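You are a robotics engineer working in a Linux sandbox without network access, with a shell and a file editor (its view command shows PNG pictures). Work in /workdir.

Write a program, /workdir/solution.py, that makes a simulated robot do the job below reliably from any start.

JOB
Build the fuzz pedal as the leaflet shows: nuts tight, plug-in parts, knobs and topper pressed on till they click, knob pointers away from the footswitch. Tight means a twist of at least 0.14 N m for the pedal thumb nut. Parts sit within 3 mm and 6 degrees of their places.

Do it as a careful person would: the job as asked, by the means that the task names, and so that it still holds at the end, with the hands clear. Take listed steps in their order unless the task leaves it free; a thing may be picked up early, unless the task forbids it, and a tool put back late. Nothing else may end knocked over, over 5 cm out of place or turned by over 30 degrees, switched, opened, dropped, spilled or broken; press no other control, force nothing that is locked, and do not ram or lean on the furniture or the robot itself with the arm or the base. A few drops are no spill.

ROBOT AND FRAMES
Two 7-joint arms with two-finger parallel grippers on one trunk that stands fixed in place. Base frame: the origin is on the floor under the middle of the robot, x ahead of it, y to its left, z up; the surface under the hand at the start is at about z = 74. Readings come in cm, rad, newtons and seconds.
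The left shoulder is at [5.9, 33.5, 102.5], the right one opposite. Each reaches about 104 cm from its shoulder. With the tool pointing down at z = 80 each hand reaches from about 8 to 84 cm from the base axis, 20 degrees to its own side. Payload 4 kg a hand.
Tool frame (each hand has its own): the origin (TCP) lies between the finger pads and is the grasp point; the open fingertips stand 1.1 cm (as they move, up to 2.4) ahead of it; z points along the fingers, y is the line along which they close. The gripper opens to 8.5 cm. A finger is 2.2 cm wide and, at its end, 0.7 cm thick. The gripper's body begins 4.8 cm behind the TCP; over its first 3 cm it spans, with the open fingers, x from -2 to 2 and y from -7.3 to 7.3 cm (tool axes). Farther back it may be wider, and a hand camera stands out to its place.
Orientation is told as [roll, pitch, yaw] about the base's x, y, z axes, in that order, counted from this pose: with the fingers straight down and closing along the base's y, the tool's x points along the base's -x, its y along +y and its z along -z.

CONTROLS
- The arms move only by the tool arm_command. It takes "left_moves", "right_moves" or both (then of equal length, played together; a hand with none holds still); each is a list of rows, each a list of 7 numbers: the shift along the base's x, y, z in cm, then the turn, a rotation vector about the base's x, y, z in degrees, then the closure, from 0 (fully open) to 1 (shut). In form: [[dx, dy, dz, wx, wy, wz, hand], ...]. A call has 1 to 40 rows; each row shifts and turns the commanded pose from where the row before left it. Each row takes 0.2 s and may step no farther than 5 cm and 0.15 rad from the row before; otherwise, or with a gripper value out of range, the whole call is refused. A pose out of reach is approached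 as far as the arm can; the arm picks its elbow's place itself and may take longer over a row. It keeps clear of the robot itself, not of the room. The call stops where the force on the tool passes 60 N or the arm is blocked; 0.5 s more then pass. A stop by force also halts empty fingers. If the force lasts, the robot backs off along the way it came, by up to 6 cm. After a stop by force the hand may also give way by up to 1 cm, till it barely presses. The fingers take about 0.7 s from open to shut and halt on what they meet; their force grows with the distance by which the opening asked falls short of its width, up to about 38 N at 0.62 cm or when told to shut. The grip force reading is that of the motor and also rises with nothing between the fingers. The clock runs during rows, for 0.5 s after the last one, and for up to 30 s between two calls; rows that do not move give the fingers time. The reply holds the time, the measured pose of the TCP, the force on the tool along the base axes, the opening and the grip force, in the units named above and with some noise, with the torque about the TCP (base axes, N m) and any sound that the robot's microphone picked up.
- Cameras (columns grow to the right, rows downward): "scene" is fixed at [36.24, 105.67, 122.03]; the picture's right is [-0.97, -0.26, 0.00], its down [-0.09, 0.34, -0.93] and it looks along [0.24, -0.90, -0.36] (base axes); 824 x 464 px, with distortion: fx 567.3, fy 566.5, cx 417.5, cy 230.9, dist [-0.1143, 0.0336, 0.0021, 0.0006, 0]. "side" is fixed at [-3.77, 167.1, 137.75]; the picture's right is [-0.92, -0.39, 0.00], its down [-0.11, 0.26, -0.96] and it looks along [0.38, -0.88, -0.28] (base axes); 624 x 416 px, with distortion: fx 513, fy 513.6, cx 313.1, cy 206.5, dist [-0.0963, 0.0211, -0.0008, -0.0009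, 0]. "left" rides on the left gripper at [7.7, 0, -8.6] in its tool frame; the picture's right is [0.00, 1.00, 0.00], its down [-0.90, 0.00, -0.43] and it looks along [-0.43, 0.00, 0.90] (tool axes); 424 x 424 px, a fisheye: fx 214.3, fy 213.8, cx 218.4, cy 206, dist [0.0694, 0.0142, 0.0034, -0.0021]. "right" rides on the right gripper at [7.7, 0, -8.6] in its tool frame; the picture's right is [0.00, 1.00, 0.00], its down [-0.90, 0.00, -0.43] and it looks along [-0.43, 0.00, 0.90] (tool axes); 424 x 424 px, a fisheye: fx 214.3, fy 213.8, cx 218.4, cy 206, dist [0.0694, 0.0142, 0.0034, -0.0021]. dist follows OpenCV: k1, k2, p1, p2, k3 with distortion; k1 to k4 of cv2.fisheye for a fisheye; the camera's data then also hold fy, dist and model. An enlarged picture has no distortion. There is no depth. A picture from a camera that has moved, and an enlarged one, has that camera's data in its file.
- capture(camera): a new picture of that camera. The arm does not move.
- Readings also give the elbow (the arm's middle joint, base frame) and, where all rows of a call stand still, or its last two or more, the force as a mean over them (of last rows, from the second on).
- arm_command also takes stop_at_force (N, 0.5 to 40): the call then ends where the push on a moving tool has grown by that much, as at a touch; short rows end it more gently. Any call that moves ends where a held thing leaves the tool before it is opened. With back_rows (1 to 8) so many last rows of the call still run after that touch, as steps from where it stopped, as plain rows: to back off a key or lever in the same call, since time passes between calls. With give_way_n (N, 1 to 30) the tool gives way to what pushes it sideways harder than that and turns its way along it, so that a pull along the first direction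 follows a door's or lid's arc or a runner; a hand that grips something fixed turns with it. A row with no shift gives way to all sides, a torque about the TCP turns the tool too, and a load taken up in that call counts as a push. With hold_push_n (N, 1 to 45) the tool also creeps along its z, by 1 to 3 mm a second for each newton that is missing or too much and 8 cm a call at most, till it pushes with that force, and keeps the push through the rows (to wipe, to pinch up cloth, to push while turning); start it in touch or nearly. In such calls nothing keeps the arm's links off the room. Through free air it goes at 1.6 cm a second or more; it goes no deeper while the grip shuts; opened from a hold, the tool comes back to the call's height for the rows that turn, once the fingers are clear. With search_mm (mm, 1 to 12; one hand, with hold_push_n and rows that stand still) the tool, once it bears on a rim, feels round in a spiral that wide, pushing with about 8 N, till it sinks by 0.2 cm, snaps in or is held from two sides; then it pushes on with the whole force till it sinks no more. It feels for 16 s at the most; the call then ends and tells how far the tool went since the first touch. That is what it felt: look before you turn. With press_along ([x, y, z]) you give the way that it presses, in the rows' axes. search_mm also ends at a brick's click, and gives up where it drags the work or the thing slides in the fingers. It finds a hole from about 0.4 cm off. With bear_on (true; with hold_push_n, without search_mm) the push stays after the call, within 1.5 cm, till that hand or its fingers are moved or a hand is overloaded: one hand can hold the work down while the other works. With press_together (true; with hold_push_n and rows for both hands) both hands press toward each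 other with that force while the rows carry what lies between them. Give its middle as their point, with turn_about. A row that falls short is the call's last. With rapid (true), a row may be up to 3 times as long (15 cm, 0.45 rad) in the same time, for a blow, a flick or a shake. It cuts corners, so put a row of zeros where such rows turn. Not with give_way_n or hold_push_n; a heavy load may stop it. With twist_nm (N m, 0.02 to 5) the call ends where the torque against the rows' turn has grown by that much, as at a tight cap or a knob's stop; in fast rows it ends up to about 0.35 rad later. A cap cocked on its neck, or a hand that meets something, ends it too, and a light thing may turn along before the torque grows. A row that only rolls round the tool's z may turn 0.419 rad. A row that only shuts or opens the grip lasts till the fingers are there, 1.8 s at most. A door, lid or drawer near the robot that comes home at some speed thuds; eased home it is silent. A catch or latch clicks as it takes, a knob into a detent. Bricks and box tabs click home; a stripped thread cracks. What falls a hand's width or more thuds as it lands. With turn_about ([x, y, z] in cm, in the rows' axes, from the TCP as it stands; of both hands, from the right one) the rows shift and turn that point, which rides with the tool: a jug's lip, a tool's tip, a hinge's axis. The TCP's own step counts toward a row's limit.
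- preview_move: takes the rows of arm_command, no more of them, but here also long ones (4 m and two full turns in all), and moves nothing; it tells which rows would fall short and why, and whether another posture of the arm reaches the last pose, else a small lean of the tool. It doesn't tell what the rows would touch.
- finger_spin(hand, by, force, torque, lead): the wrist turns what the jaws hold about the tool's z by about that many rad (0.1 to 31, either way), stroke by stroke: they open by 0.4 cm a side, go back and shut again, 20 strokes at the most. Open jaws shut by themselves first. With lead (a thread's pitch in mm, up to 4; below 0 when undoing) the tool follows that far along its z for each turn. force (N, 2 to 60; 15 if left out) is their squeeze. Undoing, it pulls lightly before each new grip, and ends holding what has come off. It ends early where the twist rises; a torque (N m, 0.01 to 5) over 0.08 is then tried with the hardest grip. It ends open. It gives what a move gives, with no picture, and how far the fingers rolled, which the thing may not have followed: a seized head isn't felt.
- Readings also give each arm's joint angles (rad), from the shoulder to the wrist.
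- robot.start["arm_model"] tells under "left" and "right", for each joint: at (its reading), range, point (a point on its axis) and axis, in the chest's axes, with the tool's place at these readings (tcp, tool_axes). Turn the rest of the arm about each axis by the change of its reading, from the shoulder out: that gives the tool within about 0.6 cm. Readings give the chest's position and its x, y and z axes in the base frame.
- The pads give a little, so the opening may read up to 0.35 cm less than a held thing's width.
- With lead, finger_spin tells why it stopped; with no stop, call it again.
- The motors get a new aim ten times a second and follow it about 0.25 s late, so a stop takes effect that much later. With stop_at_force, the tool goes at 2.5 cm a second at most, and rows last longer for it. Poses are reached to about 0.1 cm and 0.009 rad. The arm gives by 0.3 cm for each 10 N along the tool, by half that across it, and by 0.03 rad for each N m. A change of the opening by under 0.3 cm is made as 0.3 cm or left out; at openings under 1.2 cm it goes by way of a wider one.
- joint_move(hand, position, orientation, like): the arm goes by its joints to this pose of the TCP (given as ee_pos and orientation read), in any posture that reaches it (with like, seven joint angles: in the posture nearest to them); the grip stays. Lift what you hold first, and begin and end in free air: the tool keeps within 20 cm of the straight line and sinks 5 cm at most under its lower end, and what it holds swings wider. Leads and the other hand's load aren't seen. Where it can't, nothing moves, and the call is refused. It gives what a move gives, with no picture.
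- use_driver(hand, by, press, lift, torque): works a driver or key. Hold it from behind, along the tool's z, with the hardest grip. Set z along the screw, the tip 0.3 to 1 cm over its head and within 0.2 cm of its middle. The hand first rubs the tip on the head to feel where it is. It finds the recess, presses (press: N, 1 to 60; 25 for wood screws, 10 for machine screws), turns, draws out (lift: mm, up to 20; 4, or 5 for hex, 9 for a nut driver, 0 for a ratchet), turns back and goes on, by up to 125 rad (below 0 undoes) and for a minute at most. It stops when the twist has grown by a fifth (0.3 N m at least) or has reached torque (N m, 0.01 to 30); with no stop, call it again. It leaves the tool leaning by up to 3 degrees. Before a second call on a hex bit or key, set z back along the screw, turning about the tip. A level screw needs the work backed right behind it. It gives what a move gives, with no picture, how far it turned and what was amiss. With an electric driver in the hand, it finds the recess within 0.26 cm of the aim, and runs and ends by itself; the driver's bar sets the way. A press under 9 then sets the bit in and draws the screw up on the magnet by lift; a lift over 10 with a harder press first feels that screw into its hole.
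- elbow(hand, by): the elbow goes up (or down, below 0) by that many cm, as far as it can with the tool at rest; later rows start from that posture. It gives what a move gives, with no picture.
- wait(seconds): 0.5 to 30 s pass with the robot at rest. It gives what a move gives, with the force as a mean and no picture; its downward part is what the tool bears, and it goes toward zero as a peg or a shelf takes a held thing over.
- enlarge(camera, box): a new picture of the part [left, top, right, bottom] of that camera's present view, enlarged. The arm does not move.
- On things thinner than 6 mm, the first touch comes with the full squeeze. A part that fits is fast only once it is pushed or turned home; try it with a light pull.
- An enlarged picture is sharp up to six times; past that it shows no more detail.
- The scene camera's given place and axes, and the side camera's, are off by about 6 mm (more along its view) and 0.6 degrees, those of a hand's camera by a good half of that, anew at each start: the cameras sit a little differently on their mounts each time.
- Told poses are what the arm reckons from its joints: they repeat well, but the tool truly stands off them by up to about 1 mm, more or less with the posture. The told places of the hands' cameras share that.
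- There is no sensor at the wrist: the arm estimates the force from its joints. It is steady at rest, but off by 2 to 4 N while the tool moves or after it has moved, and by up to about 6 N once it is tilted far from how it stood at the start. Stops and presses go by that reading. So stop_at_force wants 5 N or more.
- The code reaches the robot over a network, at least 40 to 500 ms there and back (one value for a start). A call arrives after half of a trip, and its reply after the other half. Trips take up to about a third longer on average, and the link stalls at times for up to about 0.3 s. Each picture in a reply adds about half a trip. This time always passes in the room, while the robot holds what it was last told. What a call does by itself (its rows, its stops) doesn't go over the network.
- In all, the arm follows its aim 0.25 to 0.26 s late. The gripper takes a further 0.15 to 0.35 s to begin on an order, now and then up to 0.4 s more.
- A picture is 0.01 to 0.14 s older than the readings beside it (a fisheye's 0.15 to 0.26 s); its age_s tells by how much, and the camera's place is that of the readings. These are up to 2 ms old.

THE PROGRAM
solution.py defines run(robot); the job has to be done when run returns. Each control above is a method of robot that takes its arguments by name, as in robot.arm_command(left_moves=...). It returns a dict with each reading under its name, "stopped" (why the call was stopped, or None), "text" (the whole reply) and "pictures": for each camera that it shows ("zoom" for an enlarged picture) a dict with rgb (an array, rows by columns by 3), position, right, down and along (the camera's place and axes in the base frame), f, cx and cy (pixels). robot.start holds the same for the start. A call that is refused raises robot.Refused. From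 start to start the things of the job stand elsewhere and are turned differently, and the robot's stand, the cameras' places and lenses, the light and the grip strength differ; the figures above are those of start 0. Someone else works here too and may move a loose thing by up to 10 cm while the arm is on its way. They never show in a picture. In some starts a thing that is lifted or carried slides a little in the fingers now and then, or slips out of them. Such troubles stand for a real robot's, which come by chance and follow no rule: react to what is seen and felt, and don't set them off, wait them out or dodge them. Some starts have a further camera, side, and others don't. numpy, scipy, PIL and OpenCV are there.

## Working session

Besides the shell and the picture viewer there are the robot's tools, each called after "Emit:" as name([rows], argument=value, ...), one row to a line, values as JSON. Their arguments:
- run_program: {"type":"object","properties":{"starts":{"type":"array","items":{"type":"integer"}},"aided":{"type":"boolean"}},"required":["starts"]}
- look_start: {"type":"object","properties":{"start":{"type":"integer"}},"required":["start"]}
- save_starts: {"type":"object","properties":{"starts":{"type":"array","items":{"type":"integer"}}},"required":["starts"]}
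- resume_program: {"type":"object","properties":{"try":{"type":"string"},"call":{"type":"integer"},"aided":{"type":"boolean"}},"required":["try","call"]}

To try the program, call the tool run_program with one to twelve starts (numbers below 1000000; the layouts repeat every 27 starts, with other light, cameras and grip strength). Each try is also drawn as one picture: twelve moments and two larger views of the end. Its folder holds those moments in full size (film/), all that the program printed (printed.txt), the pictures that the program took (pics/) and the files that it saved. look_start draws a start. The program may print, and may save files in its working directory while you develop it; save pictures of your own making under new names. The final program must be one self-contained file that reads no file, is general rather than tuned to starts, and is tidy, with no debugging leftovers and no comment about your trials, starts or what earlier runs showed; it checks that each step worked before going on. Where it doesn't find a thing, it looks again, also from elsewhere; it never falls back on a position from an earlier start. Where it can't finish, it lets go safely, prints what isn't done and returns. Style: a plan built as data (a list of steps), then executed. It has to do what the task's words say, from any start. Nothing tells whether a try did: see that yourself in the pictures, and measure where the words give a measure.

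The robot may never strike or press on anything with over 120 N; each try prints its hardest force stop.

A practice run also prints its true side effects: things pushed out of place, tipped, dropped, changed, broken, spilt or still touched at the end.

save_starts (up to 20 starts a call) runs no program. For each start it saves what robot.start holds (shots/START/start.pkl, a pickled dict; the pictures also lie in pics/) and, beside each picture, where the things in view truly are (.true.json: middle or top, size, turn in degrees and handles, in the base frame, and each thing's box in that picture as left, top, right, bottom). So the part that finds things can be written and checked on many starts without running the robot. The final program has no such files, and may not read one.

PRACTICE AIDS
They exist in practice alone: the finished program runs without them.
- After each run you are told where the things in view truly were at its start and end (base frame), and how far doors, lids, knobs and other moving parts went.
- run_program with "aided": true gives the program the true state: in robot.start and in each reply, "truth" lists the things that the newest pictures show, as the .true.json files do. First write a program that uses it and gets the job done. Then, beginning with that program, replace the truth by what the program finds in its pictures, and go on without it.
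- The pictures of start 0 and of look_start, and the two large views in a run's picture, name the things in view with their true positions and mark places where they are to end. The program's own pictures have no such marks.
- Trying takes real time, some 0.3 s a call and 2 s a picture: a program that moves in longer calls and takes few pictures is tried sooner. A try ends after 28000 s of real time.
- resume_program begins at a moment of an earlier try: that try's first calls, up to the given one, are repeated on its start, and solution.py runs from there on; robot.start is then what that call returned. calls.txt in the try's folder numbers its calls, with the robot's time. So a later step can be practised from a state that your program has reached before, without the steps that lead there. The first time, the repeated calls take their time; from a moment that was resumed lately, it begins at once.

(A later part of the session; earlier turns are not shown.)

Emit:
run_program(starts=[149,151,152,153,154,155,157,158,159,161,135,138], aided=true)

```text
start 149: the program ran to its end; ended at 2126 s after 1112 calls; force stops 0; side effects: none; picture: runs/031_start149/film.png
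truly, at the start (base frame, cm): pedal base middle [72.5, 7.5, 78.3], turned -90.0 degrees; board spacer middle [60.2, 46.1, 75.7], turned 151.0 degrees; board spacer middle [60.9, 42.5, 75.7], turned 146.0 degrees; board spacer middle [54.0, 34.9, 75.7], turned 34.0 degrees; board spacer middle [61.1, 24.9, 75.7], turned -64.0 degrees; fuzz circuit board middle [74.0, 24.5, 78.3], turned -90.0 degrees; block battery middle [55.2, -19.1, 75.9], turned 25.0 degrees; pedal wall frame middle [73.5, -10.0, 77.1], turned -90.0 degrees; pedal face plate middle [74.0, 40.5, 77.3], turned -90.0 degrees; germanium transistor middle [52.3, 1.9, 74.5], turned -93.0 degrees; germanium transistor middle [61.0, -5.2, 75.6], turned -70.0 degrees; clipping module middle [54.6, -4.8, 75.8], turned -94.0 degrees; pedal thumb nut middle [60.1, 33.1, 75.7], turned 43.0 degrees; pedal thumb nut middle [58.0, 19.9, 75.7], turned -131.0 degrees; pedal thumb nut middle [58.5, 2.7, 75.7], turned 171.0 degrees; pedal thumb nut middle [53.4, 28.2, 75.7], turned 107.0 degrees
truly, at the end (base frame, cm): pedal base middle [72.5, 7.5, 78.3], turned -90.0 degrees; board spacer middle [65.6, 2.4, 76.8], turned 30.0 degrees; board spacer middle [65.6, 12.5, 76.8], turned 78.0 degrees; board spacer middle [79.6, 2.5, 76.8], turned -17.0 degrees; board spacer middle [79.6, 12.4, 76.8], turned -28.0 degrees; fuzz circuit board middle [72.6, 7.4, 79.7], turned -90.0 degrees; block battery middle [70.1, 7.4, 78.4], turned 90.0 degrees; pedal wall frame middle [72.5, 7.4, 78.2], turned -90.0 degrees; pedal face plate middle [72.6, 7.5, 81.4], turned -90.0 degrees; clipping module middle [73.2, 7.4, 78.6], turned 90.0 degrees; pedal thumb nut middle [60.1, 33.1, 75.7], turned 43.0 degrees; pedal thumb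 nut middle [58.0, 19.9, 75.7], turned -131.0 degrees; pedal thumb nut middle [58.5, 2.7, 75.7], turned 171.0 degrees; pedal thumb nut middle [53.4, 28.2, 75.7], turned 107.0 degrees; pedal knob middle [76.2, 10.8, 81.6], turned -90.0 degrees; pedal knob middle [76.2, 7.4, 81.6], turned -90.0 degrees
dropped on purpose: circuit board
Trying to lay the circuit board: the left hand was stopped on its way: let fall for practice.
dropped on purpose: transistor
Trying to press the transistor: the left hand was stopped on its way: let fall for practice.
dropped on purpose: transistor
Trying to press the transistor: the right hand was stopped on its way: let fall for practice.
Trying to lay the face plate: the left hand was stopped on its way: stopped in row 6 (left hand): the held thing left the tool; the commanded pose is now the measured one.
dropped on purpose: black knob
Trying to press the black knob: the right hand was stopped on its way: let fall for practice.
dropped on purpose: red knob
Trying to press the red knob: the right hand was stopped on its way: let fall for practice.
built

start 151: the program ran to its end; ended at 1327 s after 556 calls; force stops 0; side effects: none; picture: runs/031_start151/film.png
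truly, at the start (base frame, cm): pedal base middle [72.5, -2.5, 78.3], turned -90.0 degrees; board spacer middle [65.3, 43.7, 74.6], turned -126.0 degrees; board spacer middle [69.1, 45.4, 74.6], turned 136.0 degrees; board spacer middle [52.3, 29.3, 74.6], turned 31.0 degrees; board spacer middle [63.7, 15.5, 75.7], turned 113.0 degrees; fuzz circuit board middle [74.0, 14.5, 78.3], turned -90.0 degrees; block battery middle [57.8, -29.5, 75.9], turned -90.0 degrees; pedal wall frame middle [73.5, -20.0, 77.1], turned -90.0 degrees; pedal face plate middle [74.0, 30.5, 77.3], turned -90.0 degrees; germanium transistor middle [51.2, -0.7, 74.5], turned 140.0 degrees; germanium transistor middle [63.8, 11.8, 75.6], turned 87.0 degrees; clipping module middle [61.2, -3.8, 75.7], turned 136.0 degrees; pedal thumb nut middle [53.5, 6.1, 75.7], turned -36.0 degrees; pedal thumb nut middle [56.4, 14.2, 75.7], turned -119.0 degrees; pedal thumb nut middle [55.9, 0.2, 75.7], turned 121.0 degrees; pedal thumb nut middle [59.2, -24.5, 75.7], turned -88.0 degrees
truly, at the end (base frame, cm): pedal base middle [72.5, -2.5, 78.3], turned -90.0 degrees; board spacer middle [65.5, 2.5, 76.8], turned 176.0 degrees; board spacer middle [65.5, -7.6, 76.8], turned 67.0 degrees; board spacer middle [79.5, -7.6, 76.8], turned -23.0 degrees; board spacer middle [79.5, 2.4, 76.8], turned -19.0 degrees; fuzz circuit board middle [72.4, -2.7, 81.3], turned -90.0 degrees; block battery middle [57.8, -29.5, 75.9], turned -90.0 degrees; pedal wall frame middle [73.5, -20.0, 77.1], turned -90.0 degrees; pedal face plate middle [74.0, 30.5, 77.3], turned -90.0 degrees; germanium transistor middle [51.2, -0.7, 74.5], turned 140.0 degrees; germanium transistor middle [63.9, 11.8, 75.6], turned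 0.0 degrees; clipping module middle [61.2, -3.8, 75.7], turned 136.0 degrees; pedal thumb nut middle [53.5, 6.1, 75.7], turned -36.0 degrees; pedal thumb nut middle [56.4, 14.2, 75.7], turned -119.0 degrees; pedal thumb nut middle [55.9, 0.2, 75.7], turned 121.0 degrees; pedal thumb nut middle [59.2, -24.5, 75.7], turned -88.0 degrees
dropped on purpose: spacer
Trying to lay the spacer: the left hand was stopped on its way: let fall for practice.
dropped on purpose: spacer
Trying to lay the spacer: the left hand was stopped on its way: let fall for practice.
dropped on purpose: circuit board
Trying to lay the circuit board: the left hand was stopped on its way: let fall for practice.
Trying to lay the circuit board: there is no way to take hold of the circuit board.
Trying to lay the circuit board: there is no way to take hold of the circuit board.
Trying to lay the circuit board: there is no way to take hold of the circuit board.
Trying to lay the circuit board: there is no way to take hold of the circuit board.
Trying to lay the circuit board: there is no way to take hold of the circuit board.
Trying to lay the circuit board: there is no way to take hold of the circuit board.
Trying to lay the circuit board: there is no way to take hold of the circuit board.
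FAILED 6 lay the circuit board

start 152: the program ran to its end; ended at 648 s after 300 calls; force stops 0; side effects: none; picture: runs/031_start152/film.png
truly, at the start (base frame, cm): pedal base middle [72.5, -7.5, 78.3], turned -90.0 degrees; board spacer middle [62.8, 26.0, 75.7], turned 127.0 degrees; board spacer middle [69.5, 38.5, 74.6], turned -22.0 degrees; board spacer middle [51.4, 27.3, 74.6], turned -14.0 degrees; board spacer middle [60.9, 16.7, 75.7], turned 16.0 degrees; fuzz circuit board middle [74.0, 9.5, 78.3], turned -90.0 degrees; block battery middle [51.9, -7.0, 75.6], turned -60.0 degrees; pedal wall frame middle [73.5, -25.0, 77.1], turned -90.0 degrees; pedal face plate middle [74.0, 25.5, 77.3], turned -90.0 degrees; germanium transistor middle [62.2, -20.6, 75.6], turned 167.0 degrees; clipping module middle [61.7, -6.0, 75.7], turned -100.0 degrees; pedal thumb nut middle [58.2, 12.8, 75.7], turned -131.0 degrees; pedal thumb nut middle [57.6, -10.9, 75.7], turned 78.0 degrees; pedal thumb nut middle [62.5, -30.3, 75.7], turned 16.0 degrees; pedal thumb nut middle [53.2, -20.8, 75.7], turned -91.0 degrees; pedal knob middle [84.1, -6.9, 76.0], turned 13.0 degrees
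truly, at the end (base frame, cm): pedal base middle [72.5, -7.5, 78.3], turned -90.0 degrees; board spacer middle [79.5, -12.6, 76.8], turned 80.0 degrees; board spacer middle [65.5, -12.6, 76.8], turned -18.0 degrees; board spacer middle [65.6, -2.5, 76.8], turned -88.0 degrees; board spacer middle [79.5, -2.5, 76.8], turned 11.0 degrees; fuzz circuit board middle [72.5, 0.8, 81.3], turned -90.0 degrees; block battery middle [51.9, -7.0, 75.6], turned -60.0 degrees; pedal wall frame middle [73.5, -25.0, 77.1], turned -90.0 degrees; pedal face plate middle [74.0, 25.5, 77.3], turned -90.0 degrees; germanium transistor middle [59.7, 4.0, 75.6], turned -9.0 degrees; germanium transistor middle [62.2, -20.5, 75.6], turned 86.0 degrees; clipping module middle [61.7, -6.0, 75.7], turned -100.0 degrees; pedal thumb nut middle [58.2, 12.8, 75.7], turned -131.0 degrees; pedal thumb nut middle [57.6, -10.9, 75.7], turned 78.0 degrees; pedal thumb nut middle [62.5, -30.3, 75.7], turned 16.0 degrees; pedal thumb nut middle [53.2, -20.8, 75.7], turned -91.0 degrees
dropped on purpose: circuit board
Trying to lay the circuit board: the left hand was stopped on its way: let fall for practice.
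Trying to lay the circuit board: no circuit board is to be seen.
Trying to lay the circuit board: no circuit board is to be seen.
Trying to lay the circuit board: no circuit board is to be seen.
Trying to lay the circuit board: no circuit board is to be seen.
Trying to lay the circuit board: no circuit board is to be seen.
Trying to lay the circuit board: no circuit board is to be seen.
Trying to lay the circuit board: no circuit board is to be seen.
FAILED 6 lay the circuit board

start 153: the program ran to its end; ended at 1597 s after 808 calls; force stops 0; side effects: none; picture: runs/031_start153/film.png
truly, at the start (base frame, cm): pedal base middle [72.5, -2.5, 78.3], turned -90.0 degrees; board spacer middle [70.7, 43.6, 74.6], turned 167.0 degrees; board spacer middle [61.9, 32.3, 75.7], turned -102.0 degrees; board spacer middle [61.5, 27.8, 75.7], turned -52.0 degrees; board spacer middle [51.6, 2.4, 74.6], turned 85.0 degrees; fuzz circuit board middle [74.0, 14.5, 78.3], turned -90.0 degrees; block battery middle [60.2, -11.5, 75.9], turned 90.0 degrees; pedal wall frame middle [73.5, -20.0, 77.1], turned -90.0 degrees; pedal face plate middle [74.0, 30.5, 77.3], turned -90.0 degrees; germanium transistor middle [60.9, 13.1, 75.6], turned -32.0 degrees; germanium transistor middle [59.5, 8.5, 75.6], turned -2.0 degrees; clipping module middle [51.1, -6.3, 74.6], turned 47.0 degrees; pedal thumb nut middle [61.3, 0.8, 75.7], turned -174.0 degrees; pedal thumb nut middle [53.8, 22.2, 75.7], turned -114.0 degrees; pedal thumb nut middle [59.9, -21.6, 75.7], turned 45.0 degrees; pedal thumb nut middle [57.2, 15.2, 75.7], turned 140.0 degrees
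truly, at the end (base frame, cm): pedal base middle [72.5, -2.5, 78.3], turned -90.0 degrees; board spacer middle [65.5, -7.5, 76.8], turned 51.0 degrees; board spacer middle [65.5, 2.5, 76.8], turned -108.0 degrees; board spacer middle [79.5, -7.4, 76.8], turned -47.0 degrees; board spacer middle [79.5, 2.5, 76.8], turned -131.0 degrees; fuzz circuit board middle [72.5, -2.5, 79.7], turned -90.0 degrees; block battery middle [70.0, -2.5, 78.4], turned 90.0 degrees; pedal wall frame middle [72.5, -2.5, 78.2], turned -90.0 degrees; pedal face plate middle [72.5, -2.5, 81.4], turned -90.0 degrees; clipping module middle [73.1, -2.6, 78.6], turned 91.0 degrees; pedal thumb nut middle [61.3, 0.8, 75.7], turned -175.0 degrees; pedal thumb nut middle [53.8, 22.2, 75.7], turned -114.0 degrees; pedal thumb nut middle [59.9, -21.6, 75.7], turned 46.0 degrees; pedal thumb nut middle [57.2, 15.2, 75.7], turned 141.0 degrees; pedal knob middle [76.1, 0.9, 81.6], turned -90.0 degrees; pedal knob middle [76.1, -2.5, 81.6], turned -90.0 degrees
dropped on purpose: spacer
Trying to lay the spacer: the left hand was stopped on its way: let fall for practice.
dropped on purpose: circuit board
Trying to lay the circuit board: the left hand was stopped on its way: let fall for practice.
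dropped on purpose: wall frame
Trying to lay the wall frame: the right hand was stopped on its way: let fall for practice.
built

start 154: the program ran to its end; ended at 1247 s after 540 calls; force stops 0; side effects: none; picture: runs/031_start154/film.png
truly, at the start (base frame, cm): pedal base middle [69.4, -2.3, 78.3], turned -90.0 degrees; board spacer middle [53.0, 38.7, 74.6], turned -156.0 degrees; board spacer middle [61.1, 47.6, 74.6], turned -122.0 degrees; board spacer middle [54.1, 28.0, 75.7], turned 85.0 degrees; board spacer middle [63.8, 15.0, 75.7], turned -105.0 degrees; fuzz circuit board middle [74.0, 14.5, 78.3], turned -90.0 degrees; block battery middle [56.1, -29.5, 75.9], turned 159.0 degrees; pedal wall frame middle [73.5, -20.0, 77.1], turned -90.0 degrees; pedal face plate middle [74.0, 30.5, 77.3], turned -90.0 degrees; germanium transistor middle [53.4, 8.9, 75.6], turned 62.0 degrees; germanium transistor middle [53.7, -6.8, 75.6], turned 168.0 degrees; clipping module middle [53.0, -20.5, 75.7], turned 76.0 degrees; pedal thumb nut middle [60.0, -14.6, 75.7], turned -171.0 degrees; pedal thumb nut middle [53.2, 18.0, 75.7], turned -60.0 degrees; pedal thumb nut middle [57.4, -5.6, 75.7], turned 99.0 degrees; pedal thumb nut middle [61.2, 10.1, 75.7], turned -151.0 degrees
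truly, at the end (base frame, cm): pedal base middle [69.4, -2.3, 78.3], turned -90.0 degrees; board spacer middle [62.4, 2.6, 76.8], turned -12.0 degrees; board spacer middle [62.4, -7.4, 76.8], turned -19.0 degrees; board spacer middle [76.5, -7.4, 76.8], turned 70.0 degrees; board spacer middle [76.4, 2.7, 76.8], turned -174.0 degrees; fuzz circuit board middle [69.3, -2.5, 81.3], turned -90.0 degrees; block battery middle [56.1, -29.5, 75.9], turned 159.0 degrees; pedal wall frame middle [73.5, -20.0, 77.1], turned -90.0 degrees; pedal face plate middle [74.0, 30.5, 77.3], turned -90.0 degrees; germanium transistor middle [53.5, 8.8, 75.6], turned -26.0 degrees; germanium transistor middle [53.7, -6.7, 75.6], turned 81.0 degrees; clipping module middle [53.0, -20.5, 75.7], turned 76.0 degrees; pedal thumb nut middle [60.0, -14.6, 75.7], turned -171.0 degrees; pedal thumb nut middle [53.2, 18.0, 75.7], turned -60.0 degrees; pedal thumb nut middle [57.4, -5.6, 75.7], turned 99.0 degrees; pedal thumb nut middle [61.2, 10.1, 75.7], turned -151.0 degrees
Trying to lay the spacer: the spacer did not come up: stopped in row 3 (left hand): the held thing left the tool; the commanded pose is now the measured one.
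dropped on purpose: spacer
Trying to lay the spacer: the left hand was stopped on its way: let fall for practice.
Trying to lay the spacer: the spacer did not come up: stopped in row 3 (right hand): the held thing left the tool; the commanded pose is now the measured one.
dropped on purpose: circuit board
Trying to lay the circuit board: the left hand was stopped on its way: let fall for practice.
Trying to lay the circuit board: there is no way to take hold of the circuit board.
Trying to lay the circuit board: there is no way to take hold of the circuit board.
Trying to lay the circuit board: there is no way to take hold of the circuit board.
Trying to lay the circuit board: there is no way to take hold of the circuit board.
Trying to lay the circuit board: there is no way to take hold of the circuit board.
Trying to lay the circuit board: there is no way to take hold of the circuit board.
Trying to lay the circuit board: there is no way to take hold of the circuit board.
FAILED 6 lay the circuit board

start 155: the program ran to its end; ended at 3380 s after 1494 calls; force stops 0; side effects: none; picture: runs/031_start155/film.png
truly, at the start (base frame, cm): pedal base middle [69.2, -9.0, 78.3], turned 96.0 degrees; board spacer middle [60.1, 26.7, 75.7], turned -57.0 degrees; board spacer middle [67.0, 41.4, 74.6], turned -39.0 degrees; board spacer middle [51.4, 30.5, 74.6], turned -86.0 degrees; board spacer middle [60.3, 11.2, 75.7], turned -6.0 degrees; fuzz circuit board middle [74.0, 9.5, 78.3], turned -90.0 degrees; block battery middle [61.0, -23.8, 75.9], turned 0.0 degrees; pedal wall frame middle [73.5, -25.0, 77.1], turned -90.0 degrees; pedal face plate middle [74.0, 25.5, 77.3], turned -90.0 degrees; germanium transistor middle [63.8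, 15.2, 75.6], turned -45.0 degrees; germanium transistor middle [52.3, -29.8, 74.8], turned 177.0 degrees; clipping module middle [54.1, -34.5, 75.7], turned 179.0 degrees; pedal thumb nut middle [52.1, -11.9, 74.8], turned 12.0 degrees; pedal thumb nut middle [62.7, 7.3, 75.7], turned -20.0 degrees; pedal thumb nut middle [53.3, -17.9, 75.7], turned 129.0 degrees; pedal thumb nut middle [53.4, 3.2, 75.7], turned -72.0 degrees
truly, at the end (base frame, cm): pedal base middle [69.2, -9.0, 78.3], turned 96.0 degrees; board spacer middle [76.8, -13.2, 76.8], turned -67.0 degrees; board spacer middle [62.9, -14.8, 76.8], turned -25.0 degrees; board spacer middle [61.8, -4.8, 76.8], turned 158.0 degrees; board spacer middle [75.7, -3.3, 76.8], turned 65.0 degrees; fuzz circuit board middle [69.3, -9.0, 79.7], turned -84.0 degrees; block battery middle [66.8, -9.2, 78.4], turned -84.0 degrees; pedal wall frame middle [69.2, -9.1, 78.2], turned -84.0 degrees; pedal face plate middle [69.3, -9.1, 81.4], turned -84.0 degrees; germanium transistor middle [70.3, -13.2, 78.6], turned -87.0 degrees; clipping module middle [65.1, -17.3, 75.7], turned 100.0 degrees; pedal thumb nut middle [52.1, -11.9, 74.8], turned 12.0 degrees; pedal thumb nut middle [62.7, 7.3, 75.7], turned -20.0 degrees; pedal thumb nut middle [53.3, -17.9, 75.7], turned 129.0 degrees; pedal thumb nut middle [53.4, 3.2, 75.7], turned -72.0 degrees; pedal knob middle [72.5, -5.3, 81.6], turned -84.0 degrees
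dropped on purpose: spacer
Trying to lay the spacer: the left hand was stopped on its way: let fall for practice.
dropped on purpose: circuit board
Trying to lay the circuit board: the left hand was stopped on its way: let fall for practice.
Trying to press the module: the right hand was stopped on its way: stopped in row 22 (right hand): the held thing left the tool; the commanded pose is now the measured one.
Trying to press the module: there is no way to take hold of the module.
dropped on purpose: module
Trying to press the module: the right hand was stopped on its way: let fall for practice.
Trying to press the module: there is no way to take hold of the module.
Trying to press the module: there is no way to take hold of the module.
Trying to press the module: there is no way to take hold of the module.
Trying to press the module: there is no way to take hold of the module.
Trying to press the module: there is no way to take hold of the module.
FAILED 7 press the module
dropped on purpose: battery
Trying to tuck in the battery: the right hand was stopped on its way: let fall for practice.
dropped on purpose: red knob
Trying to press the red knob: the right hand was stopped on its way: let fall for practice.
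Trying to press the red knob: no red knob is to be seen.
Trying to press the red knob: no red knob is to be seen.
Trying to press the red knob: no red knob is to be seen.
Trying to press the red knob: no red knob is to be seen.
Trying to press the red knob: no red knob is to be seen.
Trying to press the red knob: no red knob is to be seen.
Trying to press the red knob: no red knob is to be seen.
FAILED 28 press the red knob
Trying to straighten the red knob: the red knob is not to be made out in its seat.
Trying to straighten the red knob: the red knob is not to be made out in its seat.
Trying to straighten the red knob: the red knob is not to be made out in its seat.
Trying to straighten the red knob: the red knob is not to be made out in its seat.
Trying to straighten the red knob: the red knob is not to be made out in its seat.
Trying to straighten the red knob: the red knob is not to be made out in its seat.
Trying to straighten the red knob: the red knob is not to be made out in its seat.
Trying to straighten the red knob: the red knob is not to be made out in its seat.
FAILED 29 straighten the red knob
built

start 157: the program ran to its end; ended at 1681 s after 872 calls; force stops 0; side effects: none; picture: runs/031_start157/film.png
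truly, at the start (base frame, cm): pedal base middle [72.5, 2.5, 78.3], turned -90.0 degrees; board spacer middle [57.5, 42.7, 75.7], turned 107.0 degrees; board spacer middle [66.8, 48.0, 74.6], turned -94.0 degrees; board spacer middle [63.3, 30.1, 75.7], turned 69.0 degrees; board spacer middle [57.5, -3.2, 75.7], turned 163.0 degrees; fuzz circuit board middle [74.0, 19.5, 78.3], turned -90.0 degrees; block battery middle [57.8, -24.5, 75.9], turned -90.0 degrees; pedal wall frame middle [73.5, -15.0, 77.1], turned -90.0 degrees; pedal face plate middle [74.0, 35.5, 77.3], turned -90.0 degrees; germanium transistor middle [63.7, 14.6, 75.6], turned 149.0 degrees; clipping module middle [52.2, -23.2, 75.2], turned 152.0 degrees; pedal thumb nut middle [55.2, 19.5, 75.7], turned 146.0 degrees; pedal thumb nut middle [58.7, 24.7, 75.7], turned -20.0 degrees; pedal thumb nut middle [54.7, 26.9, 75.7], turned 164.0 degrees; pedal thumb nut middle [50.3, -9.9, 74.6], turned -156.0 degrees; pedal knob middle [80.1, -25.0, 76.0], turned -98.0 degrees
truly, at the end (base frame, cm): pedal base middle [72.5, 2.5, 78.3], turned -90.0 degrees; board spacer middle [65.6, 7.5, 76.8], turned 29.0 degrees; board spacer middle [65.5, -2.5, 76.8], turned -81.0 degrees; board spacer middle [79.5, -2.5, 76.8], turned 3.0 degrees; board spacer middle [79.6, 7.4, 76.8], turned -162.0 degrees; fuzz circuit board middle [72.5, 2.4, 79.7], turned -90.0 degrees; block battery middle [70.0, 2.5, 78.5], turned -90.0 degrees; pedal wall frame middle [72.5, 2.3, 78.2], turned -90.0 degrees; pedal face plate middle [73.0, 11.1, 80.2], turned -90.0 degrees; germanium transistor middle [73.1, -1.8, 78.6], turned -108.0 degrees; germanium transistor middle [73.1, 6.6, 78.6], turned 73.0 degrees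; clipping module middle [73.1, 2.5, 78.6], turned 90.0 degrees; pedal thumb nut middle [55.2, 19.5, 75.7], turned 146.0 degrees; pedal thumb nut middle [58.7, 24.7, 75.7], turned -20.0 degrees; pedal thumb nut middle [54.7, 26.9, 75.7], turned 164.0 degrees; pedal thumb nut middle [50.3, -9.9, 74.6], turned -156.0 degrees
dropped on purpose: spacer
Trying to lay the spacer: the left hand was stopped on its way: let fall for practice.
Trying to lay the spacer: the spacer did not come up: stopped in row 3 (left hand): the held thing left the tool; the commanded pose is now the measured one.
Trying to lay the spacer: the left hand was stopped on its way: stopped in row 13 (left hand): the held thing left the tool; the commanded pose is now the measured one.
dropped on purpose: circuit board
Trying to lay the circuit board: the left hand was stopped on its way: let fall for practice.
Trying to press the module: the left hand was stopped on its way: stopped in row 14 (left hand): the held thing left the tool; the commanded pose is now the measured one.
dropped on purpose: module
Trying to press the module: the left hand was stopped on its way: let fall for practice.
Trying to lay the wall frame: the wall frame did not come up: stopped in row 3 (right hand): the held thing left the tool; the commanded pose is now the measured one.
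Trying to lay the wall frame: the wall frame did not come up: stopped in row 3 (right hand): the held thing left the tool; the commanded pose is now the measured one.
dropped on purpose: face plate
Trying to lay the face plate: the left hand was stopped on its way: let fall for practice.
Trying to lay the face plate: there is no way to take hold of the face plate.
Trying to lay the face plate: no face plate is to be seen.
Trying to lay the face plate: no face plate is to be seen.
Trying to lay the face plate: no face plate is to be seen.
Trying to lay the face plate: no face plate is to be seen.
Trying to lay the face plate: no face plate is to be seen.
Trying to lay the face plate: no face plate is to be seen.
FAILED 16 lay the face plate

start 158: the program ran to its end; ended at 3703 s after 1482 calls; force stops 0; side effects: none; picture: runs/031_start158/film.png
truly, at the start (base frame, cm): pedal base middle [72.5, -2.5, 78.3], turned -90.0 degrees; board spacer middle [59.3, 33.4, 75.7], turned 104.0 degrees; board spacer middle [59.6, 40.1, 74.6], turned -7.0 degrees; board spacer middle [57.1, 28.2, 75.7], turned 47.0 degrees; board spacer middle [62.2, 16.8, 75.7], turned 122.0 degrees; fuzz circuit board middle [74.0, 14.5, 78.3], turned -90.0 degrees; block battery middle [50.9, -28.5, 75.3], turned -83.0 degrees; pedal wall frame middle [73.5, -20.0, 77.1], turned -90.0 degrees; pedal face plate middle [74.0, 30.5, 77.3], turned -90.0 degrees; germanium transistor middle [60.3, 4.6, 75.6], turned 74.0 degrees; clipping module middle [62.6, 9.0, 75.7], turned 12.0 degrees; pedal thumb nut middle [55.6, 20.4, 75.7], turned 75.0 degrees; pedal thumb nut middle [60.6, -6.2, 75.7], turned 91.0 degrees; pedal thumb nut middle [51.6, -16.8, 75.0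], turned 84.0 degrees; pedal thumb nut middle [52.0, -2.5, 74.8], turned 97.0 degrees; pedal knob middle [87.7, -24.2, 74.9], turned -172.0 degrees
truly, at the end (base frame, cm): pedal base middle [72.5, -2.5, 78.3], turned -90.0 degrees; board spacer middle [65.5, 2.5, 76.8], turned -101.0 degrees; board spacer middle [65.5, -7.5, 76.8], turned -55.0 degrees; board spacer middle [79.5, -7.5, 76.8], turned -6.0 degrees; fuzz circuit board middle [72.6, -2.5, 79.7], turned -90.0 degrees; block battery middle [70.0, -2.5, 78.5], turned -90.0 degrees; pedal wall frame middle [72.5, -2.6, 78.2], turned -90.0 degrees; pedal face plate middle [74.3, 13.4, 77.2], turned -91.0 degrees; germanium transistor middle [73.2, 1.7, 78.6], turned 132.0 degrees; germanium transistor middle [73.1, -6.7, 78.6], turned -107.0 degrees; clipping module middle [73.2, -2.6, 78.6], turned 90.0 degrees; pedal thumb nut middle [55.6, 20.4, 75.7], turned 75.0 degrees; pedal thumb nut middle [60.6, -6.2, 75.7], turned 91.0 degrees; pedal thumb nut middle [51.6, -16.8, 75.0], turned 84.0 degrees; pedal thumb nut middle [52.0, -2.5, 74.8], turned 97.0 degrees; pedal knob middle [87.7, -24.2, 74.9], turned -172.0 degrees
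dropped on purpose: spacer
Trying to lay the spacer: the left hand was stopped on its way: let fall for practice.
dropped on purpose: circuit board
Trying to lay the circuit board: the left hand was stopped on its way: let fall for practice.
dropped on purpose: module
Trying to press the module: the left hand was stopped on its way: let fall for practice.
dropped on purpose: face plate
Trying to lay the face plate: the left hand was stopped on its way: let fall for practice.
TIME CAP

start 159: the program ran to its end; ended at 1748 s after 922 calls; force stops 0; side effects: none; picture: runs/031_start159/film.png
truly, at the start (base frame, cm): pedal base middle [72.5, -2.5, 78.3], turned -90.0 degrees; board spacer middle [65.1, 41.7, 74.6], turned -28.0 degrees; board spacer middle [59.8, 32.2, 75.7], turned 83.0 degrees; board spacer middle [51.4, 25.9, 74.6], turned -95.0 degrees; board spacer middle [57.2, 14.7, 75.7], turned -152.0 degrees; fuzz circuit board middle [74.0, 14.5, 78.3], turned -90.0 degrees; block battery middle [53.1, -28.5, 75.9], turned 134.0 degrees; pedal wall frame middle [73.5, -20.0, 77.1], turned -90.0 degrees; pedal face plate middle [74.0, 30.5, 77.3], turned -90.0 degrees; germanium transistor middle [60.3, 9.6, 75.6], turned 27.0 degrees; germanium transistor middle [54.2, -19.0, 75.6], turned 82.0 degrees; clipping module middle [60.7, -22.2, 75.7], turned -8.0 degrees; pedal thumb nut middle [50.9, 6.4, 75.0], turned 95.0 degrees; pedal thumb nut middle [51.9, -3.5, 75.0], turned -94.0 degrees; pedal thumb nut middle [63.0, 20.2, 75.7], turned 134.0 degrees; pedal thumb nut middle [59.2, -6.4, 75.7], turned 139.0 degrees
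truly, at the end (base frame, cm): pedal base middle [72.5, -2.5, 78.3], turned -90.0 degrees; board spacer middle [65.6, -7.5, 76.8], turned -59.0 degrees; board spacer middle [65.5, 2.5, 76.8], turned -118.0 degrees; board spacer middle [79.6, -7.4, 76.8], turned 23.0 degrees; fuzz circuit board middle [72.6, -2.4, 79.7], turned -90.0 degrees; block battery middle [70.0, -2.4, 78.4], turned -90.0 degrees; pedal wall frame middle [72.5, -2.4, 78.2], turned -90.0 degrees; pedal face plate middle [72.6, -2.4, 81.4], turned -90.0 degrees; clipping module middle [73.2, -2.4, 78.6], turned 91.0 degrees; pedal thumb nut middle [50.9, 6.4, 75.0], turned 95.0 degrees; pedal thumb nut middle [51.9, -3.5, 75.0], turned -94.0 degrees; pedal thumb nut middle [63.0, 20.2, 75.7], turned 134.0 degrees; pedal thumb nut middle [59.2, -6.4, 75.7], turned 139.0 degrees; pedal knob middle [76.2, 1.0, 81.6], turned -89.0 degrees; pedal knob middle [76.2, -2.4, 81.6], turned -90.0 degrees; pedal knob middle [76.2, -5.8, 81.6], turned -90.0 degrees
dropped on purpose: battery
Trying to tuck in the battery: the right hand was stopped on its way: let fall for practice.
Trying to tuck in the battery: the battery does not go into its cradle.
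dropped on purpose: wall frame
Trying to lay the wall frame: the right hand was stopped on its way: let fall for practice.
Trying to lay the wall frame: the wall frame does not go into its seat.
dropped on purpose: face plate
Trying to lay the face plate: the left hand was stopped on its way: let fall for practice.
dropped on purpose: topper
Trying to press the topper: the right hand was stopped on its way: let fall for practice.
built

start 161: the program ran to its end; ended at 1968 s after 874 calls; force stops 0; side effects: none; picture: runs/031_start161/film.png
truly, at the start (base frame, cm): pedal base middle [72.5, -2.5, 78.3], turned -90.0 degrees; board spacer middle [56.2, 40.9, 74.6], turned 27.0 degrees; board spacer middle [54.4, 36.1, 75.7], turned -148.0 degrees; board spacer middle [61.6, 27.2, 75.7], turned -125.0 degrees; board spacer middle [55.8, 14.7, 75.7], turned 55.0 degrees; fuzz circuit board middle [74.0, 14.5, 78.3], turned -90.0 degrees; block battery middle [57.4, -26.2, 75.9], turned 91.0 degrees; pedal wall frame middle [73.5, -20.0, 77.1], turned -90.0 degrees; pedal face plate middle [74.0, 30.5, 77.3], turned -90.0 degrees; germanium transistor middle [59.9, -18.5, 75.6], turned -34.0 degrees; germanium transistor middle [51.7, -13.0, 74.5], turned -172.0 degrees; clipping module middle [51.4, 6.2, 74.6], turned 154.0 degrees; pedal thumb nut middle [61.0, 8.7, 75.7], turned -71.0 degrees; pedal thumb nut middle [60.8, -11.0, 75.7], turned 8.0 degrees; pedal thumb nut middle [60.0, -3.6, 75.7], turned -117.0 degrees; pedal thumb nut middle [53.9, -2.1, 75.7], turned -156.0 degrees
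truly, at the end (base frame, cm): pedal base middle [72.6, -2.5, 78.3], turned -90.0 degrees; board spacer middle [65.6, -7.5, 76.8], turned -56.0 degrees; board spacer middle [65.6, 2.5, 76.8], turned 56.0 degrees; board spacer middle [79.6, -7.5, 76.8], turned -89.0 degrees; board spacer middle [79.6, 2.5, 76.8], turned 97.0 degrees; fuzz circuit board middle [72.6, -2.4, 79.7], turned -90.0 degrees; block battery middle [70.1, -2.4, 78.4], turned 90.0 degrees; pedal wall frame middle [72.5, -2.5, 78.2], turned -90.0 degrees; pedal face plate middle [72.6, -2.5, 81.4], turned -90.0 degrees; germanium transistor middle [73.2, 1.8, 78.6], turned 164.0 degrees; germanium transistor middle [73.2, -6.6, 78.6], turned 135.0 degrees; clipping module middle [73.2, -2.4, 78.6], turned 90.0 degrees; pedal thumb nut middle [61.0, 8.7, 75.7], turned -71.0 degrees; pedal thumb nut middle [60.8, -11.0, 75.7], turned 8.0 degrees; pedal thumb nut middle [60.0, -3.6, 75.7], turned -117.0 degrees; pedal thumb nut middle [53.9, -2.1, 75.7], turned -156.0 degrees
Trying to lay the spacer: the fingers did not get the spacer.
dropped on purpose: spacer
Trying to lay the spacer: the left hand was stopped on its way: let fall for practice.
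Trying to press the transistor: the fingers did not get the transistor.
dropped on purpose: battery
Trying to tuck in the battery: the right hand was stopped on its way: let fall for practice.
dropped on purpose: topper
Trying to press the topper: the right hand was stopped on its way: let fall for practice.
built

start 135: the program ran to its end; ended at 2000 s after 1028 calls; force stops 0; side effects: none; picture: runs/031_start135/film.png
truly, at the start (base frame, cm): pedal base middle [72.5, -2.5, 78.3], turned -90.0 degrees; board spacer middle [66.3, 46.9, 74.6], turned -177.0 degrees; board spacer middle [53.7, 34.3, 75.7], turned -49.0 degrees; board spacer middle [55.1, 27.9, 75.7], turned 88.0 degrees; board spacer middle [51.0, 14.1, 74.6], turned -90.0 degrees; fuzz circuit board middle [74.0, 14.5, 78.3], turned -90.0 degrees; block battery middle [59.7, -29.0, 75.9], turned -149.0 degrees; pedal wall frame middle [73.5, -20.0, 77.1], turned -90.0 degrees; pedal face plate middle [74.0, 30.5, 77.3], turned -90.0 degrees; germanium transistor middle [52.9, 7.0, 75.6], turned 87.0 degrees; germanium transistor middle [52.1, -11.1, 74.5], turned 64.0 degrees; clipping module middle [55.2, -6.5, 75.7], turned 18.0 degrees; pedal thumb nut middle [61.2, 8.9, 75.7], turned 140.0 degrees; pedal thumb nut middle [60.0, -15.0, 75.7], turned -41.0 degrees; pedal thumb nut middle [57.8, -0.7, 75.7], turned 170.0 degrees; pedal thumb nut middle [53.4, -1.9, 75.7], turned 151.0 degrees
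truly, at the end (base frame, cm): pedal base middle [72.5, -2.5, 78.3], turned -90.0 degrees; board spacer middle [65.6, -7.5, 76.8], turned 14.0 degrees; board spacer middle [65.6, 2.5, 76.8], turned 130.0 degrees; board spacer middle [79.6, -7.5, 76.8], turned 28.0 degrees; board spacer middle [79.6, 2.5, 76.8], turned -142.0 degrees; fuzz circuit board middle [72.6, -2.4, 79.7], turned -90.0 degrees; block battery middle [70.1, -2.4, 78.5], turned -90.0 degrees; pedal wall frame middle [72.6, -2.4, 78.2], turned -90.0 degrees; pedal face plate middle [72.6, -2.5, 81.4], turned -90.0 degrees; germanium transistor middle [73.2, 1.8, 78.7], turned 139.0 degrees; germanium transistor middle [73.2, -6.6, 78.6], turned 12.0 degrees; clipping module middle [73.2, -2.4, 78.6], turned 90.0 degrees; pedal thumb nut middle [61.2, 8.9, 75.7], turned 140.0 degrees; pedal thumb nut middle [60.0, -15.0, 75.7], turned -41.0 degrees; pedal thumb nut middle [57.8, -0.7, 75.7], turned 170.0 degrees; pedal thumb nut middle [53.4, -1.9, 75.7], turned 151.0 degrees
dropped on purpose: spacer
Trying to lay the spacer: the right hand was stopped on its way: let fall for practice.
Trying to lay the spacer: the spacer has left the fingers.
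Trying to press the transistor: the fingers did not get the transistor.
dropped on purpose: wall frame
Trying to lay the wall frame: the right hand was stopped on its way: let fall for practice.
Trying to lay the wall frame: the right hand was stopped on its way: stopped in row 6 (right hand): the held thing left the tool; the commanded pose is now the measured one.
dropped on purpose: face plate
Trying to lay the face plate: the left hand was stopped on its way: let fall for practice.
dropped on purpose: topper
Trying to press the topper: the right hand was stopped on its way: let fall for practice.
dropped on purpose: teal knob
Trying to press the teal knob: the right hand was stopped on its way: let fall for practice.
built

start 138: the program ran to its end; ended at 2022 s after 964 calls; force stops 0; side effects: none; picture: runs/031_start138/film.png
truly, at the start (base frame, cm): pedal base middle [72.5, -7.5, 78.3], turned -90.0 degrees; board spacer middle [55.3, 31.3, 75.7], turned 115.0 degrees; board spacer middle [58.5, 34.0, 74.6], turned 81.0 degrees; board spacer middle [54.8, 20.2, 75.7], turned 116.0 degrees; board spacer middle [55.9, 14.6, 75.7], turned -94.0 degrees; fuzz circuit board middle [74.0, 9.5, 78.3], turned -90.0 degrees; block battery middle [60.8, -30.4, 75.9], turned 26.0 degrees; pedal wall frame middle [73.5, -25.0, 77.1], turned -90.0 degrees; pedal face plate middle [74.0, 25.5, 77.3], turned -90.0 degrees; germanium transistor middle [60.4, 15.7, 75.6], turned -40.0 degrees; germanium transistor middle [61.8, -2.5, 75.6], turned 102.0 degrees; clipping module middle [62.0, 4.3, 75.7], turned -107.0 degrees; pedal thumb nut middle [52.0, 13.6, 74.6], turned 25.0 degrees; pedal thumb nut middle [61.6, 11.4, 75.7],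 turned 23.0 degrees; pedal thumb nut middle [50.2, 5.4, 74.6], turned 22.0 degrees; pedal thumb nut middle [57.8, 2.7, 75.7], turned -73.0 degrees
truly, at the end (base frame, cm): pedal base middle [72.5, -7.5, 78.3], turned -90.0 degrees; board spacer middle [65.5, -2.5, 76.8], turned 53.0 degrees; board spacer middle [65.6, -12.5, 76.8], turned -108.0 degrees; board spacer middle [79.6, -12.5, 76.8], turned 68.0 degrees; board spacer middle [79.6, -2.5, 76.8], turned -61.0 degrees; fuzz circuit board middle [72.6, -7.5, 79.7], turned -90.0 degrees; block battery middle [70.1, -7.5, 78.5], turned 90.0 degrees; pedal wall frame middle [72.6, -7.5, 78.2], turned -90.0 degrees; pedal face plate middle [72.6, -7.6, 81.4], turned -90.0 degrees; germanium transistor middle [73.2, -11.7, 78.6], turned -176.0 degrees; germanium transistor middle [73.2, -3.3, 78.6], turned 92.0 degrees; clipping module middle [73.2, -7.6, 78.6], turned 90.0 degrees; pedal thumb nut middle [52.0, 13.6, 74.6], turned 25.0 degrees; pedal thumb nut middle [61.6, 11.4, 75.7], turned 23.0 degrees; pedal thumb nut middle [50.2, 5.4, 74.6], turned 22.0 degrees; pedal thumb nut middle [57.8, 2.7, 75.7], turned -73.0 degrees
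dropped on purpose: spacer
Trying to lay the spacer: the left hand was stopped on its way: let fall for practice.
Trying to lay the spacer: the spacer is no longer where it was.
dropped on purpose: circuit board
Trying to lay the circuit board: the left hand was stopped on its way: let fall for practice.
dropped on purpose: module
Trying to press the module: the right hand was stopped on its way: let fall for practice.
Trying to press the module: the module did not come up: stopped in row 3 (left hand): the held thing left the tool; the commanded pose is now the measured one.
dropped on purpose: battery
Trying to tuck in the battery: the right hand was stopped on its way: let fall for practice.
dropped on purpose: wall frame
Trying to lay the wall frame: the right hand was stopped on its way: let fall for practice.
Trying to lay the face plate: the left hand was stopped on its way: stopped in row 7 (left hand): the held thing left the tool; the commanded pose is now the measured one.
dropped on purpose: black knob
Trying to press the black knob: the right hand was stopped on its way: let fall for practice.
built
```

```bash
cd /workdir
for s in 151 152 154; do echo "--- $s"; awk '/== step 6/,0' runs/031_start$s/dev.txt | grep -v "cross_to\|steady\|descend\|let_go\|look_at_load" | cut -c1-190 | head -14; done;  for s in 157 158; do echo "--- $s"; awk '/== step 16/,0' runs/031_start$s/dev.txt | grep -v "cross_to\|steady\|descend\|let_go\|look_at_load" | cut -c1-190 | head -30; done
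```

```text
--- 151
== step 6 lay the circuit board
  348 fit sight_pedal S:base 0.74 n314 d [-0.006 -0.154 -0.087] r [-0.   0.  -0.5] at [72.418 -2.432 76.132]
PICK circuit board [73.988 14.572 74.696] t0 l c1.0 0/10>0/10 (0.00,0.15) w1.80 -> [72.424 -2.278 76.219] t0
  350 fit confirm circuit board 0.89 n637 d [-0.086 -0.041 -0.005] r [0.1 0.1 0.1] at [73.902 14.531 74.691]
  354 t792 set_opening<take_hold l [67.65 14.52 79.22] F [0.1 1.  1.2] w 1.81  
  355 t793 pick_up<_rpick l [67.69 14.56 81.73] F [ 0.8  0.1 -1. ] w 1.81  
DROP circuit board at [66.377  0.007 90.   ] row 9 of 14
!! Trying to lay the circuit board: the left hand was stopped on its way: let fall for practice.
STOCK call 386 lacking []
STATE S386 call 386 real 1359 cpu 161
!! Trying to lay the circuit board: there is no way to take hold of the circuit board.
STOCK call 414 lacking []
STATE S414 call 414 real 1486 cpu 195
!! Trying to lay the circuit board: there is no way to take hold of the circuit board.
--- 152
== step 6 lay the circuit board
  232 fit sight_pedal S:base 0.74 n310 d [-0.063  0.028 -0.118] r [-0.   0.1  0. ] at [72.424 -7.643 76.328]
PICK circuit board [73.983  9.353 74.835] t0 l c1.1 0/15>0/15 (-0.15,0.15) w1.80 -> [72.487 -7.672 76.445] t0
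  234 fit confirm circuit board 0.90 n638 d [-0.027  0.012  0.002] r [ 0.1 -0.1 -0. ] at [73.956  9.364 74.837]
  238 t498 set_opening<take_hold l [67.75  9.4  79.33] F [0.5 1.3 0.8] w 1.8  
  239 t499 pick_up<_rpick l [67.75  9.34 81.89] F [ 0.2  0.6 -4.1] w 1.8  
DROP circuit board at [66.855 -0.378 90.   ] row 7 of 14
!! Trying to lay the circuit board: the left hand was stopped on its way: let fall for practice.
STOCK call 270 lacking ['circuit board']
STATE S270 call 270 real 1225 cpu 139
!! Trying to lay the circuit board: no circuit board is to be seen.
STOCK call 298 lacking ['circuit board']
STATE S298 call 298 real 1340 cpu 168
!! Trying to lay the circuit board: no circuit board is to be seen.
--- 154
== step 6 lay the circuit board
  332 fit sight_pedal S:base 0.86 n316 d [-0.037  0.103  0.005] r [ 0.   0.  -0.1] at [69.459 -2.315 76.169]
PICK circuit board [74.05  14.526 74.844] t0 l c1.0 0/5>0/5 (0.00,0.60) w1.80 -> [69.496 -2.418 76.164] t0
  334 fit confirm circuit board 0.93 n627 d [-0.003 -0.008 -0.003] r [-0.1 -0.1  0. ] at [74.048 14.518 74.84 ]
  338 t728 set_opening<take_hold l [68.06 14.48 78.93] F [0.9 0.1 0.6] w 1.8  
  339 t729 pick_up<_rpick l [68.01 14.54 81.51] F [ 0.5  2.1 -1. ] w 1.8  
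DROP circuit board at [64.133  0.076 90.   ] row 9 of 14
!! Trying to lay the circuit board: the left hand was stopped on its way: let fall for practice.
STOCK call 370 lacking []
STATE S370 call 370 real 1388 cpu 149
!! Trying to lay the circuit board: there is no way to take hold of the circuit board.
STOCK call 398 lacking []
STATE S398 call 398 real 1537 cpu 182
!! Trying to lay the circuit board: there is no way to take hold of the circuit board.
--- 157
== step 16 lay the face plate
  775 fit sight_pedal S:circuit board 0.79 n529 d [-0.029 -0.044 -0.018] r [-0.   0.  -0.3] at [72.536  2.481 76.181]
PICK face plate [73.997 35.535 72.045] t0 l c0.5 -90/15>-90/15 (0.00,1.05) w0.70 -> [72.565  2.525 76.199] t0
  777 fit confirm face plate 0.97 n233 d [ 0.076 -0.016  0.03 ] r [-0.1 -0.7  0.1] at [74.073 35.519 72.075]
  781 t1505 set_opening<take_hold l [74.24 35.9  79.66] F [ 0.3 -0.8  1.2] w 0.8  
  782 t1506 pick_up<_rpick l [74.26 35.95 82.24] F [ 0.8 -0.5 -1.6] w 0.8  
DROP face plate at [73.094  9.926 90.   ] row 14 of 21
!! Trying to lay the face plate: the left hand was stopped on its way: let fall for practice.
STOCK call 814 lacking []
STATE S814 call 814 real 2737 cpu 295
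!! Trying to lay the face plate: there is no way to take hold of the face plate.
STOCK call 842 lacking ['face plate']
STATE S842 call 842 real 2817 cpu 311
!! Trying to lay the face plate: no face plate is to be seen.
STOCK call 870 lacking ['face plate']
STATE S870 call 870 real 2889 cpu 326
!! Trying to lay the face plate: no face plate is to be seen.
!! Trying to lay the face plate: no face plate is to be seen.
!! Trying to lay the face plate: no face plate is to be seen.
!! Trying to lay the face plate: no face plate is to be seen.
!! Trying to lay the face plate: no face plate is to be seen.
   T pedal base [72.5, 2.5, 78.3] -90.0 0
   T pedal face plate [73.0, 11.1, 80.2] -90.0 39
STATE 17 call 870 real 2889 cpu 326
!! FAILED 16 lay the face plate
--- 158
== step 16 lay the face plate
  1283 fit sight_pedal S:circuit board 0.79 n513 d [-0.007 -0.012 -0.083] r [-0.   0.  -0.4] at [72.551 -2.454 76.221]
PICK face plate [74.064 30.57  71.861] t0 l c0.5 -90/15>-90/15 (0.00,1.05) w0.70 -> [72.558 -2.442 76.304] t0
  1285 fit confirm face plate 0.91 n231 d [-0.03  -0.073  0.297] r [-0.3 -0.4 -0.2] at [74.035 30.497 72.158]
  1289 t3058 set_opening<take_hold l [74.12 30.84 79.69] F [ 1.5 -0.7  1.5] w 0.81  
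  1290 t3059 pick_up<_rpick l [74.18 30.87 82.18] F [ 1.  -0.4 -2.4] w 0.81  
DROP face plate at [73.301  9.656 90.   ] row 12 of 21
!! Trying to lay the face plate: the left hand was stopped on its way: let fall for practice.
  1318 rec [71.7 14.4] transistor 0.49 t145; module 0.42 t108; 28.8s
  1324 rec [67.2 34. ] transistor 0.50 t9; thumb nut 0.34 t89; 11.4s
  1330 rec [67.2 27.1] thumb nut 0.34 t87; topper 0.26 t69; 12.3s
  1336 rec [68.9  2.5] spacer 0.34 t76; transistor 0.34 t15; 4.8s
  1342 rec [81.  34.2] transistor 0.27 t5; topper 0.27 t85; 3.2s
  1348 rec [71.9 12.1] spacer 0.51 t108; transistor 0.48 t29; 28.1s
  1354 rec [81.1 27.1] spacer 0.30 t98; topper 0.24 t88; 13.1s
  1361 rec [69.2 -7.7] transistor 0.38 t17; black knob 0.36 t101; 15.6s
  1370 rec [97.9  7.8] topper 0.39 t106; spacer 0.34 t87; 15.3s
  1376 rec [71.3 10.3] transistor 0.40 t57; spacer 0.31 t57; 26.7s
  1382 rec [71.5 16.9] transistor 0.47 t38; spacer 0.40 t51; 27.5s
  1388 rec [91.  54.9] transistor 0.28 t96; topper 0.23 t108; 6.5s
  1394 rec [66.1  7.5] spacer 0.40 t84; transistor 0.32 t84; 15.2s
  1401 rec [67.4 -7.6] topper 0.36 t105; transistor 0.36 t14; 19.2s
  1408 rec [82.6  7.4] spacer 0.37 t100; topper 0.34 t72; 15.2s
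  1415 rec [79.4  0. ] topper 0.34 t72; black knob 0.22 t74; 9.6s
  1422 rec [84.7 45.8] transistor 0.19 t76; topper 0.15 t87; 3.2s
  1428 rec [81.   5.8] topper 0.11 t97; spacer 0.08 t57; 24.2s
  1434 rec [82.7 19.6] spacer 0.36 t86; topper 0.28 t74; 15.5s
  1441 rec [ 78.8 -50.5] transistor 0.38 t70; spacer 0.37 t91; 6.1s
  1447 rec [ 83.5 -54.3] spacer 0.39 t91; transistor 0.38 t14; 6.1s
  1464 rec [93.  65.8] transistor 0.26 t17; topper 0.22 t84; 3.2s
```

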